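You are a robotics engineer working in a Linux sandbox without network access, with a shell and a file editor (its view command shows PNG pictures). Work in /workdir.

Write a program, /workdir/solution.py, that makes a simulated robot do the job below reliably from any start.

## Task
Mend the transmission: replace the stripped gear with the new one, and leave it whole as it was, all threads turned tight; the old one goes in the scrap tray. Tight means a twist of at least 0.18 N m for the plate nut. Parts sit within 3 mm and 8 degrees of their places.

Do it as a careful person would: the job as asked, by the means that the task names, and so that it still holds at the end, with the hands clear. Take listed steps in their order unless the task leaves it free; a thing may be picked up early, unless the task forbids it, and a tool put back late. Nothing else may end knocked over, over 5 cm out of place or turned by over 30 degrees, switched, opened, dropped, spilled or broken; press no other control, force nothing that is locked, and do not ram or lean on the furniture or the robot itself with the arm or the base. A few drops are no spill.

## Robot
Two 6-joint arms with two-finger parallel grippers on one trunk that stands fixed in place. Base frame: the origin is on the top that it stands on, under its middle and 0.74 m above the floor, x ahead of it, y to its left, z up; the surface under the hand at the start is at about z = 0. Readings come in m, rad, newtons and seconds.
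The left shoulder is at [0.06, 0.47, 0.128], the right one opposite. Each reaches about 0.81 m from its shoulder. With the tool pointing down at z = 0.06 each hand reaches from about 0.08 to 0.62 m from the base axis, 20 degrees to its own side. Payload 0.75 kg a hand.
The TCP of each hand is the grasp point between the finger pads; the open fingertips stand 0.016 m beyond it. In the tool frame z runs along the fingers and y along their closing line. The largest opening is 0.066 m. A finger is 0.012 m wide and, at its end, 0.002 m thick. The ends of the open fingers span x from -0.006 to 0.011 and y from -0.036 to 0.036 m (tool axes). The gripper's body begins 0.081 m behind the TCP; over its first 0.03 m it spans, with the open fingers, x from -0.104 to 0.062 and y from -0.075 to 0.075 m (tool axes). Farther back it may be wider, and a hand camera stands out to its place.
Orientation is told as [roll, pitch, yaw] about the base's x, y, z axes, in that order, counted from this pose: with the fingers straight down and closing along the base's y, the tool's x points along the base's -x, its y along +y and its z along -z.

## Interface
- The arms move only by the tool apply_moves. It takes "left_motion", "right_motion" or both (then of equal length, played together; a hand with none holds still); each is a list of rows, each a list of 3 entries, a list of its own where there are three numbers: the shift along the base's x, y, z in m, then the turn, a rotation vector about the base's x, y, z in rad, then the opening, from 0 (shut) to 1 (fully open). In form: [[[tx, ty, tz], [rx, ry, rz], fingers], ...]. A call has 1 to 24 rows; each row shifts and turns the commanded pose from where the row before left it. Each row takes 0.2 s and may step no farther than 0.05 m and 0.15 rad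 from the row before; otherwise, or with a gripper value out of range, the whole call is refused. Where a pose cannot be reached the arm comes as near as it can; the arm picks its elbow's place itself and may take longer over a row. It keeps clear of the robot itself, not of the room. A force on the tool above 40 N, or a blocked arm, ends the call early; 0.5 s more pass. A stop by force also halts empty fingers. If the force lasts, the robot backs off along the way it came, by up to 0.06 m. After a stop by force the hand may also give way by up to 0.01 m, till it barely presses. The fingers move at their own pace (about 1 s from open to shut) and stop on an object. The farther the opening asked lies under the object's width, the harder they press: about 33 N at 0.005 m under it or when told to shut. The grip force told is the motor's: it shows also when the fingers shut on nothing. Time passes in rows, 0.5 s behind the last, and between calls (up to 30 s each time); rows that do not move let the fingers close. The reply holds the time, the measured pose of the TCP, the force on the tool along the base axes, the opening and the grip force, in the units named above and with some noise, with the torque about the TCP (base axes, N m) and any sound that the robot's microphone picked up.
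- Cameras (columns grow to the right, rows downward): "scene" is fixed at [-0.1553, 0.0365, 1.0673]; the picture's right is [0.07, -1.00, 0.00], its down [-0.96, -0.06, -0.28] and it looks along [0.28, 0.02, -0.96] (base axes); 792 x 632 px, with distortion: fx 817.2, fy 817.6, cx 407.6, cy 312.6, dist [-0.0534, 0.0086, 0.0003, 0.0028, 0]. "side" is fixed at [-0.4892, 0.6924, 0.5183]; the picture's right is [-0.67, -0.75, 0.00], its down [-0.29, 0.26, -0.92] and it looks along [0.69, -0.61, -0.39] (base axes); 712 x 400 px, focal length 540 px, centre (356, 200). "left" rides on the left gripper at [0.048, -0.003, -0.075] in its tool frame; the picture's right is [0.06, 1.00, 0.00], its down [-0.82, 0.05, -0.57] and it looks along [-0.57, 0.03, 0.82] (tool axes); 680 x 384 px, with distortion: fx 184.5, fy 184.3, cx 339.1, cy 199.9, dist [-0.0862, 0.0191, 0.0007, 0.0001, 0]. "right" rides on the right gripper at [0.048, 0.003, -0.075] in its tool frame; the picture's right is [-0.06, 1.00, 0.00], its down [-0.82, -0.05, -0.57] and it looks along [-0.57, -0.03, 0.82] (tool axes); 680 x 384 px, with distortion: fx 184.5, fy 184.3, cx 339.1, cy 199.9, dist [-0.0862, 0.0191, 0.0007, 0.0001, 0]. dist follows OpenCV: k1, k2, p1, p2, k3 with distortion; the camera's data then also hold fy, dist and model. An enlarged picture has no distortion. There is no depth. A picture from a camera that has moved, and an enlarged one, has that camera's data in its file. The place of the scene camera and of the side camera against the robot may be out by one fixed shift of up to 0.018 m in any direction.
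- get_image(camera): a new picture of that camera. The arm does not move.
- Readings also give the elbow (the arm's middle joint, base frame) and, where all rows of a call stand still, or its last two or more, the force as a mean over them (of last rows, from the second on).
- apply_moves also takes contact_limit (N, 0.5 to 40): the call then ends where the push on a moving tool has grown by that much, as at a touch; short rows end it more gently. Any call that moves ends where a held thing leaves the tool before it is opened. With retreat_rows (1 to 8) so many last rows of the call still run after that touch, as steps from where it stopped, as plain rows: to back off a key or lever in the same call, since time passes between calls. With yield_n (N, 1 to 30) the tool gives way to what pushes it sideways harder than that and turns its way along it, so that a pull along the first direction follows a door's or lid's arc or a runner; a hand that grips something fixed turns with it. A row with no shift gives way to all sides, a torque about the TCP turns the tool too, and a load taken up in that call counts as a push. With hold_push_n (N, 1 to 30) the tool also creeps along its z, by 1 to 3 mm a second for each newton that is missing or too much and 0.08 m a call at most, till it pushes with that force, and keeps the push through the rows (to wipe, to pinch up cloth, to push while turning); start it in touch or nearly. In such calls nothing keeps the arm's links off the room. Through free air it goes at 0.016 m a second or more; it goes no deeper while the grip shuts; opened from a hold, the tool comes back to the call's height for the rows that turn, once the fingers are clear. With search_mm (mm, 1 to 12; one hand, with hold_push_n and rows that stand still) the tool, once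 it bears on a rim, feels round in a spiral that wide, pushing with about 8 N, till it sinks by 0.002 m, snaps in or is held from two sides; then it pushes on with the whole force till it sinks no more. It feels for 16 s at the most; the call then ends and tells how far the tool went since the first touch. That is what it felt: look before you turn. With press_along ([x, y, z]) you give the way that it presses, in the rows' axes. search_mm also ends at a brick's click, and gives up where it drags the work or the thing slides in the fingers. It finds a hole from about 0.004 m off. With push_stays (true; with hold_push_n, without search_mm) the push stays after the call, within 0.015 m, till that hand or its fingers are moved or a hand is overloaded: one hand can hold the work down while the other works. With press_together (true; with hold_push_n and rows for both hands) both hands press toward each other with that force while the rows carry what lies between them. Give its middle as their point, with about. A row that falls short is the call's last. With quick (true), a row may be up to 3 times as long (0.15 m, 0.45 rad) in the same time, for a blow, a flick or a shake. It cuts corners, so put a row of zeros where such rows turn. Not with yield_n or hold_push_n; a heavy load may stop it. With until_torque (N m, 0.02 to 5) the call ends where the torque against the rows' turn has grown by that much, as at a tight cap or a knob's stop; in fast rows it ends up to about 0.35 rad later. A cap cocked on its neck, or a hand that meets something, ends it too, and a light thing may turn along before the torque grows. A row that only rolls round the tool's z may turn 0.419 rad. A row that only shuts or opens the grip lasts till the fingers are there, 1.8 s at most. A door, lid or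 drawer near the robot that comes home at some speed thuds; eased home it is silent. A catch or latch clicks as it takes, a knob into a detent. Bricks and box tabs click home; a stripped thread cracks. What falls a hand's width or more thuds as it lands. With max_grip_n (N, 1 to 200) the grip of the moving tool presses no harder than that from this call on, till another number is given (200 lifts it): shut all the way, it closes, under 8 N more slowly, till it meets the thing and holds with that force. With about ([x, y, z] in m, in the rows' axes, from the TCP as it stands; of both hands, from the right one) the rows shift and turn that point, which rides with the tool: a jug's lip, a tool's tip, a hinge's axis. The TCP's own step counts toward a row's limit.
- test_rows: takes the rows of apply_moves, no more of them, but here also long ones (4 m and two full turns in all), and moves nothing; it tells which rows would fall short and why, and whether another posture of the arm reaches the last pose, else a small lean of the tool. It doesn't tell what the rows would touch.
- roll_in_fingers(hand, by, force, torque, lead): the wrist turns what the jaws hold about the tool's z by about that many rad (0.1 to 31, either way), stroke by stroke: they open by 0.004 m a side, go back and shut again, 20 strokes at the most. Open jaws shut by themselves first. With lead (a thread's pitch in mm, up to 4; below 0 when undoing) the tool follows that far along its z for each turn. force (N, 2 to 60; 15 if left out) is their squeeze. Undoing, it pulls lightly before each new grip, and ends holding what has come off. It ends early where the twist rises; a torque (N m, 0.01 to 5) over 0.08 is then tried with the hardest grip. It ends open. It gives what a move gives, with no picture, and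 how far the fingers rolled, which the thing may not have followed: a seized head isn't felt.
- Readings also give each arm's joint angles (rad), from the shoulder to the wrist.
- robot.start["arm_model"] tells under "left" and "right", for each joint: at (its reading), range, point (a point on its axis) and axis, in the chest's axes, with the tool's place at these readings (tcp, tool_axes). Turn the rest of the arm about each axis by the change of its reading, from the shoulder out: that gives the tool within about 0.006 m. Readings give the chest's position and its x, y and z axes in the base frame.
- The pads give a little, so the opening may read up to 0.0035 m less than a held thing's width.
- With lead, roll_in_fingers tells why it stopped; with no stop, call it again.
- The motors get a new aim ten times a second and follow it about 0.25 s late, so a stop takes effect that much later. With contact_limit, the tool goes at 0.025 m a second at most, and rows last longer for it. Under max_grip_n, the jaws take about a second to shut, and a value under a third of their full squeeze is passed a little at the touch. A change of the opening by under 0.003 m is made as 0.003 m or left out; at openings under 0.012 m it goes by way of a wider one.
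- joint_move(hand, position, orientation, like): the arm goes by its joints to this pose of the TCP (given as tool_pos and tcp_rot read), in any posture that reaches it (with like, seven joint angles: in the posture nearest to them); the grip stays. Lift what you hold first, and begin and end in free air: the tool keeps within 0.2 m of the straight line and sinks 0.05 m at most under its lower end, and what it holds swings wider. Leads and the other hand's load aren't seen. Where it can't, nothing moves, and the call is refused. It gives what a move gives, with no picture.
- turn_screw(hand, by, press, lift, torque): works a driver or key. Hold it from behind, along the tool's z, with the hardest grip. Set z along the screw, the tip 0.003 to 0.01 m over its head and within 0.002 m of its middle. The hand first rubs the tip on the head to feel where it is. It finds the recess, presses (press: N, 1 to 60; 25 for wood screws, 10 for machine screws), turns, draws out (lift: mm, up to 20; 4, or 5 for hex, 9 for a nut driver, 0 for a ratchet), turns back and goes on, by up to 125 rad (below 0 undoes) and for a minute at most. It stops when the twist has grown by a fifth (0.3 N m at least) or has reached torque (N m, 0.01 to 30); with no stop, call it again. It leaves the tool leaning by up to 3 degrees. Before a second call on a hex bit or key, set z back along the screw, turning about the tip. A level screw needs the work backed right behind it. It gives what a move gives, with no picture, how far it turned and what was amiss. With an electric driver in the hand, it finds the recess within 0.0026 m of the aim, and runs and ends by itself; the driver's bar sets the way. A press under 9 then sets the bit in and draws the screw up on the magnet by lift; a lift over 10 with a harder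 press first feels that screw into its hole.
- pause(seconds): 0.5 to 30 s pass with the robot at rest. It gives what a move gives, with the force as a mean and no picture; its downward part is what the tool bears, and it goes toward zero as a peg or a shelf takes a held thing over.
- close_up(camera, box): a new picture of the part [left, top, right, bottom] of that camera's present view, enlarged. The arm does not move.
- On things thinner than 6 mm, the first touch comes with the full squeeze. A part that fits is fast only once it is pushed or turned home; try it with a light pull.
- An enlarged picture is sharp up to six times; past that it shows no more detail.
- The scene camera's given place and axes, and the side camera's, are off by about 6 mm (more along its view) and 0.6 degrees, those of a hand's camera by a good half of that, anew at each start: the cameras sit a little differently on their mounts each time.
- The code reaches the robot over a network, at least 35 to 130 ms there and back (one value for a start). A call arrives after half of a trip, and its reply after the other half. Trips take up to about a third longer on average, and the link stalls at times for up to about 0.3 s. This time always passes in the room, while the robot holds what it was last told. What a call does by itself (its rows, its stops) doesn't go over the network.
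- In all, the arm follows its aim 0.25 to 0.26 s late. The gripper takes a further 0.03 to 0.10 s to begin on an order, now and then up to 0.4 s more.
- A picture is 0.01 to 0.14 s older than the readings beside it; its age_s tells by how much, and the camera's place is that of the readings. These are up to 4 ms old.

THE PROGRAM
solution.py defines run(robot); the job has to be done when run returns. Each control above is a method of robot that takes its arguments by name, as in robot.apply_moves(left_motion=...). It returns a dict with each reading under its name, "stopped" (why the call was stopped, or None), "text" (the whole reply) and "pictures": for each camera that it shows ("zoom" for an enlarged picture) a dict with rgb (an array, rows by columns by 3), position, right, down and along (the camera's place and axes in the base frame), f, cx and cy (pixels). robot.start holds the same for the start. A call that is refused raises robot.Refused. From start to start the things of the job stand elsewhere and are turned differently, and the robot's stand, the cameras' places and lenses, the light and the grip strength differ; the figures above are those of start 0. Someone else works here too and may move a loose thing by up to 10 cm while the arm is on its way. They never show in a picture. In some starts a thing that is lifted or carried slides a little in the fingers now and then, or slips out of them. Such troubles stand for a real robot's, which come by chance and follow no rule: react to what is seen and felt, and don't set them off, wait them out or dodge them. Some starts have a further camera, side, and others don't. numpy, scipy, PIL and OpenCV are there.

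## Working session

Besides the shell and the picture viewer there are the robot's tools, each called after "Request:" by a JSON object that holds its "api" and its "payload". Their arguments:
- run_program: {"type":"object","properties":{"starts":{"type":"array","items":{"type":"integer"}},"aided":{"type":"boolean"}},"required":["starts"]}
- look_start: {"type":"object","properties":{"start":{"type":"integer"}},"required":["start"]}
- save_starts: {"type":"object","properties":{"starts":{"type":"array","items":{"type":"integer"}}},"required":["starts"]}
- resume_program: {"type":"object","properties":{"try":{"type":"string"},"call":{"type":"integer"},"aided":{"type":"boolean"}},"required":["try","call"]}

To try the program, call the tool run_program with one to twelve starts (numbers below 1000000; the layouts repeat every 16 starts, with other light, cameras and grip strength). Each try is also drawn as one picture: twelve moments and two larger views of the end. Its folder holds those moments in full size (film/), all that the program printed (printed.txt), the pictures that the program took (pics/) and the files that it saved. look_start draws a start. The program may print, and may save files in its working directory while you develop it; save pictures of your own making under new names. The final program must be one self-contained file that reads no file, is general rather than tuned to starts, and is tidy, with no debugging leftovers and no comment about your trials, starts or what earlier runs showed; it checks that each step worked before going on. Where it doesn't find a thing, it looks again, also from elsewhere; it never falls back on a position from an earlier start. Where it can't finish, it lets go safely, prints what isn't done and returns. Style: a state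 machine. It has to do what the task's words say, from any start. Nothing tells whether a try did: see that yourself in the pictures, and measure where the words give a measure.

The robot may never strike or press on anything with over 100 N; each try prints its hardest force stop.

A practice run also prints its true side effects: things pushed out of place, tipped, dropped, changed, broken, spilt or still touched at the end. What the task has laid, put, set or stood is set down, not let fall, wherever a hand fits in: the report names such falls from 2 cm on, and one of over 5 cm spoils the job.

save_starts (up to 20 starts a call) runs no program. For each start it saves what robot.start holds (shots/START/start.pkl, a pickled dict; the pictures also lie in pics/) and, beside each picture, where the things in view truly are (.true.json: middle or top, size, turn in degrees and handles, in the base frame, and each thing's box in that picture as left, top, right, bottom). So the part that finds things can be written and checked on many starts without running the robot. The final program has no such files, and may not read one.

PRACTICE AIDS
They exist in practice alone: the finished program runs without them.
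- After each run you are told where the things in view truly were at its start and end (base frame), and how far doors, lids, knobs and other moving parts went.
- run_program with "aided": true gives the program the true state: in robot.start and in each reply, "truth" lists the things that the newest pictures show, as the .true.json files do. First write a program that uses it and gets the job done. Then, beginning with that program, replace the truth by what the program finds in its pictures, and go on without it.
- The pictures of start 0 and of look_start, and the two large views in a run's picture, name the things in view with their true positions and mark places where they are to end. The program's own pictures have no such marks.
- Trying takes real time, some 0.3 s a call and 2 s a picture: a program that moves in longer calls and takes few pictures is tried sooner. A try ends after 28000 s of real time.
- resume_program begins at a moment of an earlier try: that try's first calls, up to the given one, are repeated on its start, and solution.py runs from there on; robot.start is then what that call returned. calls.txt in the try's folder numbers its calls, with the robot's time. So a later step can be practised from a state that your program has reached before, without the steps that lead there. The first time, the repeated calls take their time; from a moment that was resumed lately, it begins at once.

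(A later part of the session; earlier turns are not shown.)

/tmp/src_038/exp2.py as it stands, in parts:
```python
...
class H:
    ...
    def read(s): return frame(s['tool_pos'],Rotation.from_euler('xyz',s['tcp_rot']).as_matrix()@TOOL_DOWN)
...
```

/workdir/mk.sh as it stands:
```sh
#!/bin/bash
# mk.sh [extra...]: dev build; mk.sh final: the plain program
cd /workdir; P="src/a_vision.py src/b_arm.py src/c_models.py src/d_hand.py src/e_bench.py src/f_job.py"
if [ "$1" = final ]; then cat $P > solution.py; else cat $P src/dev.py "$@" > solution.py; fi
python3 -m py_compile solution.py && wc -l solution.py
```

View /tmp/s.png

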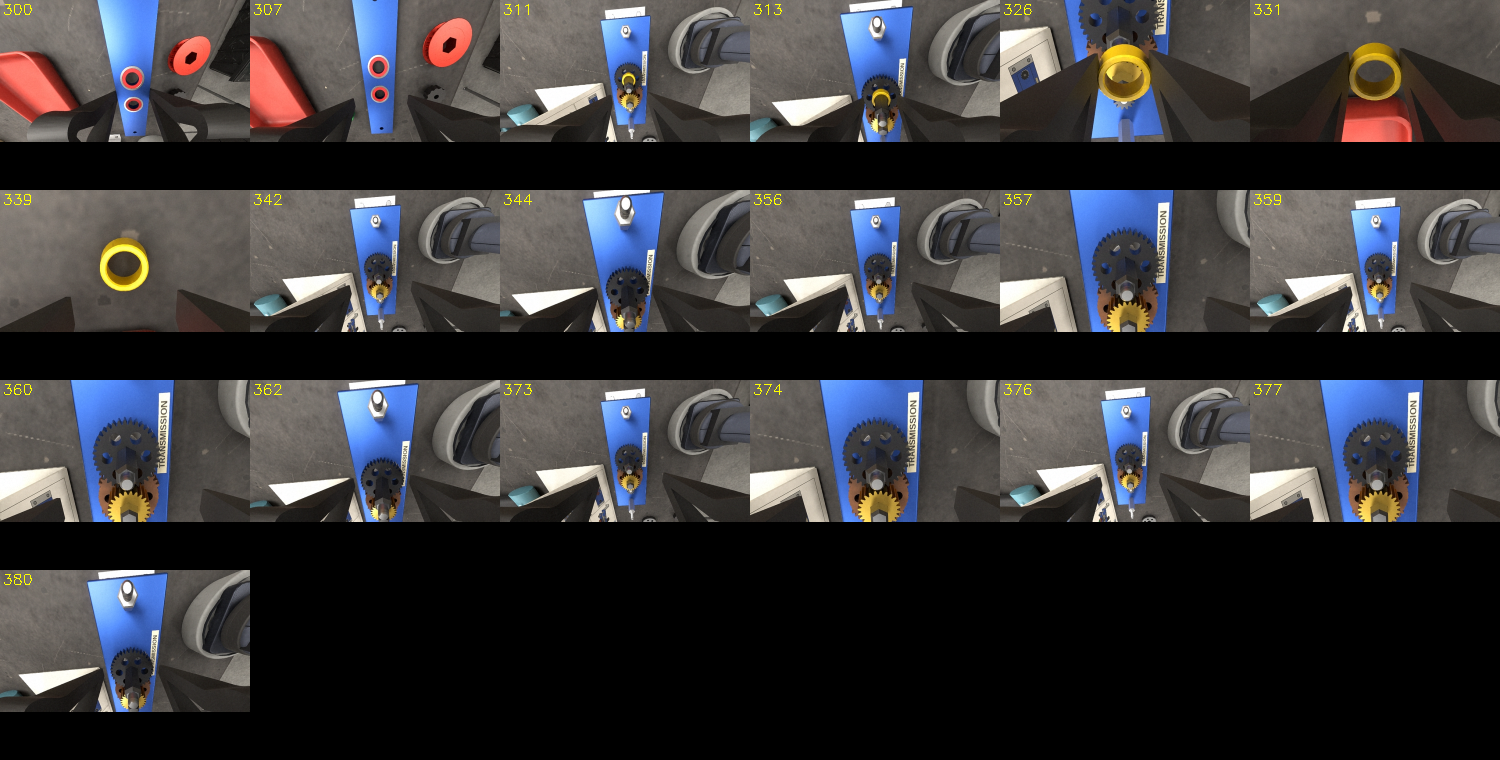

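```bash
cd /workdir && awk '/===== [0-9]+ grip_on_rig output gear/{p=1} /===== [0-9]+ park output gear/{p=0} p' runs/038_start180/log.txt | cut -c1-215; for r in runs/03[68]_start*; do awk -v r=$r '/===== [0-9]+ lift_off output gear/{p=1;next} /=====/{p=0} p{match($0,/F \[[^]]*\]/); f=substr($0,RSTART+3,RLENGTH-4); split(f,a,","); match($0,/ w [0-9.]+/); s=s" "int(a[3])"/"substr($0,RSTART+6,3)} END{print r, s}' $r/log.txt; done
```

```text
===== 296 grip_on_rig output gear
297 r rise<travel<grip_on_rig t406 [ 197.5 -320.8  191.4] [-0.4 -0.  91.2] lag [1.3 3.1 6.6] F [2.3, 1.1, -2.8] Mz 0.02 w 0.0598 0.0 
298 r travel<grip_on_rig t409 [141.8  34.9 188.5] [ 0.3  0.  91.5] lag [-0.1  2.3  8.7] F [-0.7, -2.0, 0.5] Mz 0.01 w 0.0598 0.0 
299     sight_fixed  True share 0.92 n 260 strain 0.1 fits 1 0.0s moved [-0.1 -0.1  0.1] [-0.02  0.02 -0.03]
300 r grip_on_rig t412 [143.1  35.5 114.9] [-0.1 -0.2 91.5] lag [1.5 1.3 4. ] F [-0.7, -0.3, 2.2] Mz -0.04 w 0.0598 0.0 
301     sight_fixed  True share 0.88 n 168 strain 0.5 fits 1 0.0s moved [0.5 0.1 0.2] [ 0.08 -0.06  0.07]
302 r grip_on_rig t413 [142.6  35.3 106.6] [ 0.1 -0.2 91.5] lag [0.9 1.4 4. ] F [-0.3, 0.0, 2.3] Mz 0.02 w 0.0598 0.0 
303 r settle<grip_on_rig t414 [142.6  35.1 102. ] [ 0.1 -0.2 91.5] lag [1.4 1.8 3.7] F [0.0, 0.9, 2.1] Mz 0.01 w 0.0598 0.0 
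304 r set_fingers<shut_on<grip_on_rig t415 [142.6  34.9 103.8] [ 0.1 -0.  91.5] lag [ 1.6  2.9 11.9] F [0.2, -2.3, 0.1] Mz -0.02 w 0.0434 32.4 
===== 304 lift_off output gear
305 r lift_off t416 [142.6  34.6 113. ] [ 0.2  0.3 91.6] load [142.5  34.5  93. ] [ 0.1  0.4 91.5] lag [ 1.7  3.5 25.8] F [0.6, 3.3, -5.0] Mz -0.01 w 0.0434 33.5 
306 r lift_off t418 [142.6  34.6 122.1] [ 0.2  0.4 91.6] load [142.6  34.5 102.1] [ 0.1  0.5 91.5] lag [ 1.5  2.9 26. ] F [0.2, 2.8, -4.8] Mz -0.02 w 0.0434 32.6 
307 r lift_off t419 [142.8  35.2 131.3] [ 0.2  0.4 91.5] load [142.7  35.1 111.3] [ 0.1  0.5 91.5] lag [ 1.3  2.  25.8] F [-0.3, 2.9, -4.6] Mz 0.0 w 0.0434 33.4 
308 r lift_off t420 [142.7  34.7 140.9] [ 0.2  0.4 91.7] load [142.6  34.6 120.8] [ 0.1  0.5 91.6] lag [ 1.3  2.  25.4] F [0.0, 2.7, -4.4] Mz 0.01 w 0.0434 32.8 
309 r lift_off t421 [142.5  35.1 151.8] [ 0.2  0.3 91.7] load [142.5  35.1 131.8] [ 0.1  0.3 91.6] lag [ 1.5  1.1 23.8] F [-0.2, 1.3, -3.8] Mz -0.02 w 0.0434 32.1 
310 r lift_off t422 [143.   35.6 166.4] [ 0.1 -0.  91.7] load [142.9  35.7 146.4] [ 0.   0.  91.6] lag [ 0.8 -0.  20.2] F [-0.4, -0.3, -4.2] Mz -0.02 w 0.0434 32.6 
311 r lift_off t423 [143.   35.3 176.4] [ 0.1 -0.2 91.6] load [143.   35.4 156.4] [ 0.  -0.2 91.6] lag [ 0.6  0.7 14.2] F [-0.6, -4.6, -3.2] Mz -0.04 w 0.0434 32.5 
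===== 311 check_grasp output gear
312     sight_held output gear True share 0.94 n 180 strain 0.0 fits 1 0.9s grasp [-0.2 -0.1 20. ] [-0.1  0.1 -0. ] change [ 0.   0.   0.1  0.1 -0.1  0. ]
runs/036_start162  -5/435 -5/435 -6/435 -4/435 -7/435 -5/435 -4/435 -4/435 -4/435
runs/036_start164  -2/435 -5/435 -4/435 -4/435 -4/435 -3/435 -4/435 -4/435
runs/036_start165  -4/435 -4/435 -5/435 -5/435 -5/435 -5/435 -4/435
runs/036_start166  -5/435 -4/435 -5/435 -4/435 -4/435 -4/435 -4/435 -3/435
runs/036_start167  -5/435 -5/435 -5/435 -3/435 -2/435 -4/435 -4/435 -4/435
runs/036_start168  -5/435 -5/435 -4/435 -3/435 -5/435 -4/435 -4/435 -4/435
runs/036_start169  -4/435 -4/435 -5/435 -6/435 -5/435 -4/435 -4/435 -3/435
runs/036_start170  -5/434 -5/434 -5/434 -4/434 -5/434 -5/434 -4/434 -3/434
runs/036_start171  -4/435 -5/435 -4/435 -4/435 -3/435 -3/435 -3/435
runs/036_start172  -5/435 -5/435 -5/435 -4/435 -4/435 -4/435 -4/435
runs/036_start173  -4/434 -4/434 -4/434 -5/434 -5/434 -4/434 -3/434 -4/434
runs/036_start174  -4/436 -4/436 -5/436 -4/436 -4/436 -3/436 -5/436 -4/436
runs/038_start180  -5/434 -4/434 -4/434 -4/434 -3/434 -4/434 -3/434
runs/038_start187  -5/435 -5/435 -5/435 -6/435 -5/435 -2/435 -4/435 -4/435
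runs/038_start188  -4/434 -5/434 -5/434 -4/434 -5/434 -5/434 -4/434 -3/434
runs/038_start189  -5/436 -4/436 -5/436 -4/436 -3/436 -4/436 -3/436 -2/436
runs/038_start190  -6/436 -4/436 -5/436 -5/436 -4/436 -4/436 -3/436 -3/436
runs/038_start191  -3/434 -3/434 -4/434 -4/434 -4/434 -4/434 -3/434
runs/038_start192  -5/434 -4/434 -4/434 -3/434 -5/434 -5/434 -4/434 -4/434 -4/434
runs/038_start193  -5/437 -4/437 -4/437 -4/437 -4/437 -4/437 -4/437
runs/038_start194  -5/436 -5/436 -5/436 -4/436 -1/436 -5/436 -3/436 -4/436 -5/436
runs/038_start195  -4/435 -4/435 -4/435 -4/435 -4/435 -3/435 -3/435
runs/038_start196  -3/435 -4/435 -4/435 -4/435 -3/435 -3/435 -4/435 -4/435
runs/038_start197  -5/434 -5/434 -3/434 -4/434 -5/434 -4/434 -6/434 -5/434 -3/434
```

```bash
cd /workdir && cat > solution.py <<'EOF'
def run(robot):
    print(robot.start["text"][:900])
    robot.close_up(camera="right", box=[250, 60, 430, 250])
EOF
```

```text
(no output)
```

Request:
{"api": "resume_program", "payload": {"try": "037_start180", "call": 308}}

```text
start 180: the program ran to its end; ended at 416 s after 1 calls; force stops 0; side effects: none; picture: runs/039_start180/film.png
truly, at the start (base frame, m): new gear middle [0.075, 0.309, 0.006], turned 80.0 degrees; brass pinion middle [0.14, 0.074, 0.094], turned -90.0 degrees; output gear middle [0.14, 0.036, 0.09], turned -90.0 degrees; bearing plate middle [0.14, 0.06, 0.112], turned -90.0 degrees; output pulley middle [0.14, 0.036, 0.126], turned -90.0 degrees; plate nut middle [0.14, 0.146, 0.127], turned -90.0 degrees; plate nut middle [0.14, -0.026, 0.127], turned -90.0 degrees; shaft keeper middle [0.14, 0.036, 0.144], turned -90.0 degrees; stripped gear middle [0.14, 0.074, 0.076], turned -90.0 degrees; scrap tray top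 [0.225, -0.22, 0.004], turned -90.0 degrees; leaflet middle [0.298, 0.283, 0.133], turned -88.0 degrees; scrap tray middle [0.225, -0.22, 0.013], turned -90.0 degrees; pine blank middle [0.4, -0.24, 0.01], turned 91.0 degrees; cordless driver middle [0.533, 0.187, 0.028], turned 90.0 degrees; wood screw middle [0.57, -0.09, 0.076], turned to 0.0 degrees (shut 0.0, open 3240.0); pine blank middle [0.4, -0.35, 0.01], turned 83.0 degrees
truly, at the end (base frame, m): lower sleeve middle [0.14, 0.036, 0.077], turned -90.0 degrees; new gear middle [0.075, 0.309, 0.006], turned 80.0 degrees; brass pinion middle [0.14, 0.074, 0.094], turned -90.0 degrees; output gear middle [0.14, 0.036, 0.09], turned -90.0 degrees; gear spacer middle [0.19, -0.32, 0.005], turned -92.0 degrees; bearing plate middle [0.051, -0.217, 0.005], turned -92.0 degrees; output pulley middle [-0.028, -0.258, 0.009], turned -137.0 degrees; plate nut middle [-0.025, 0.279, 0.01], turned 178.0 degrees; plate nut middle [-0.029, -0.198, 0.01], turned 44.0 degrees; shaft keeper middle [0.111, -0.169, 0.008], turned -1.0 degrees; stripped gear middle [0.14, 0.074, 0.076], turned -90.0 degrees; scrap tray top [0.225, -0.22, 0.004], turned -90.0 degrees; leaflet middle [0.298, 0.283, 0.133], turned -88.0 degrees; scrap tray middle [0.225, -0.22, 0.013], turned -90.0 degrees; pine blank middle [0.4, -0.24, 0.01], turned 91.0 degrees; cordless driver middle [0.533, 0.187, 0.028], turned 90.0 degrees
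truly, parts that move: wood screw turns from 0 (shut) to 3240 (open) degrees: 0 at the start, 0 to 0 on the way, 0 at the end
time_s: 416.3
left_tool_pos: [0.1181, 0.2981, 0.2407]
left_tcp_rot: [-0.011, 0.001, -1.576]
left_contact_force: [-0.9, 0.5, -0.7]
left_moment: [-0.01, 0.0, -0.02]
left_width: 0.0372
left_finger_force: 0.1
left_joint angles: [1.234, -0.585, 0.0, 2.056, 0.009, 1.676, -0.342]
left_elbow: [0.0221, 0.5791, 0.411]
right_tool_pos: [0.137, 0.0416, 0.1273]
right_tcp_rot: [-0.016, -0.026, 1.607]
right_contact_force: [0.8, 1.9, 1.8]
right_moment: [-0.19, 0.02, -0.03]
right_width: 0.0125
right_finger_force: 32.8
right_joint angles: [1.426, 0.572, 0.0, 1.068, -0.01, 1.473, -0.182]
right_elbow: [0.0911, -0.2601, 0.348]
right joints allow a turn about the tool's z of: [3.142, -2.793]
chest position: [-0.0001, -0.0001, 0.1281]
chest axes: [[1.0, 0.0, 0.0], [0.0, 1.0, 0.0], [0.0, 0.0, 1.0]]
stopped in row 3 (right hand): the held thing left the tool; the commanded pose is now the measured one
```

Request:
{"api": "resume_program", "payload": {"try": "037_start180", "call": 307}}

```text
start 180: the program ran to its end; ended at 414 s after 1 calls; force stops 0; side effects: gearbox output is still touched; picture: runs/040_start180/film.png
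truly, at the start (base frame, m): new gear middle [0.075, 0.309, 0.006], turned 80.0 degrees; brass pinion middle [0.14, 0.074, 0.094], turned -90.0 degrees; output gear middle [0.14, 0.036, 0.09], turned -90.0 degrees; bearing plate middle [0.14, 0.06, 0.112], turned -90.0 degrees; output pulley middle [0.14, 0.036, 0.126], turned -90.0 degrees; plate nut middle [0.14, 0.146, 0.127], turned -90.0 degrees; plate nut middle [0.14, -0.026, 0.127], turned -90.0 degrees; shaft keeper middle [0.14, 0.036, 0.144], turned -90.0 degrees; stripped gear middle [0.14, 0.074, 0.076], turned -90.0 degrees; scrap tray top [0.225, -0.22, 0.004], turned -90.0 degrees; leaflet middle [0.298, 0.283, 0.133], turned -88.0 degrees; scrap tray middle [0.225, -0.22, 0.013], turned -90.0 degrees; pine blank middle [0.4, -0.24, 0.01], turned 91.0 degrees; cordless driver middle [0.533, 0.187, 0.028], turned 90.0 degrees; wood screw middle [0.57, -0.09, 0.076], turned to 0.0 degrees (shut 0.0, open 3240.0); pine blank middle [0.4, -0.35, 0.01], turned 83.0 degrees
truly, at the end (base frame, m): lower sleeve middle [0.14, 0.036, 0.077], turned -90.0 degrees; new gear middle [0.075, 0.309, 0.006], turned 80.0 degrees; brass pinion middle [0.14, 0.074, 0.094], turned -90.0 degrees; output gear middle [0.14, 0.035, 0.099], turned -90.0 degrees; gear spacer middle [0.19, -0.32, 0.005], turned -92.0 degrees; bearing plate middle [0.051, -0.217, 0.005], turned -92.0 degrees; output pulley middle [-0.028, -0.258, 0.009], turned -137.0 degrees; plate nut middle [-0.025, 0.279, 0.01], turned 178.0 degrees; plate nut middle [-0.029, -0.198, 0.01], turned 44.0 degrees; shaft keeper middle [0.111, -0.169, 0.008], turned -1.0 degrees; stripped gear middle [0.14, 0.074, 0.076], turned -90.0 degrees; scrap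 tray top [0.225, -0.22, 0.004], turned -90.0 degrees; leaflet middle [0.298, 0.283, 0.133], turned -88.0 degrees; scrap tray middle [0.225, -0.22, 0.013], turned -90.0 degrees; pine blank middle [0.4, -0.24, 0.01], turned 91.0 degrees; cordless driver middle [0.533, 0.187, 0.028], turned 90.0 degrees
truly, parts that move: wood screw turns from 0 (shut) to 3240 (open) degrees: 0 at the start, 0 to 0 on the way, 0 at the end
time_s: 414.4
left_tool_pos: [0.1181, 0.2981, 0.2407]
left_tcp_rot: [-0.011, 0.001, -1.576]
left_contact_force: [-0.9, 0.5, -0.7]
left_moment: [-0.01, 0.0, -0.02]
left_width: 0.0372
left_finger_force: 0.1
left_joint angles: [1.234, -0.585, 0.0, 2.056, 0.009, 1.676, -0.342]
left_elbow: [0.0221, 0.5791, 0.411]
right_tool_pos: [0.1371, 0.0408, 0.1136]
right_tcp_rot: [-0.014, -0.017, 1.607]
right_contact_force: [0.8, 3.5, -4.2]
right_moment: [0.08, 0.01, -0.01]
right_width: 0.0434
right_finger_force: 32.7
right_joint angles: [1.426, 0.583, 0.0, 1.098, -0.012, 1.443, -0.182]
right_elbow: [0.0911, -0.2581, 0.346]
right joints allow a turn about the tool's z of: [3.142, -2.793]
chest position: [-0.0001, -0.0001, 0.1281]
chest axes: [[1.0, 0.0, 0.0], [0.0, 1.0, 0.0], [0.0, 0.0, 1.0]]
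```

```bash
cd /workdir && ./mk.sh final && awk 'length>120{print FILENAME": "FNR": "length}' solution.py; grep -c -E 'pickle|truth|open\(' solution.py; cp solution.py /tmp/solution_final.py; md5sum solution.py; python3 - <<'EOF'
import ast,re
src=open('/workdir/solution.py').read(); t=ast.parse(src)
names=[n.name for n in ast.walk(t) if isinstance(n,(ast.FunctionDef,ast.ClassDef))]
names+=[x.id for n in t.body if isinstance(n,ast.Assign) for tg in n.targets for x in ast.walk(tg) if isinstance(x,ast.Name)]
print('unused:',[n for n in names if len(re.findall(r'\b%s\b'%n,src))<2])
EOF
```

```text
1718 solution.py
0
f336e814144b3309153fba47cbf408fd  solution.py
unused: ['__getitem__']
```

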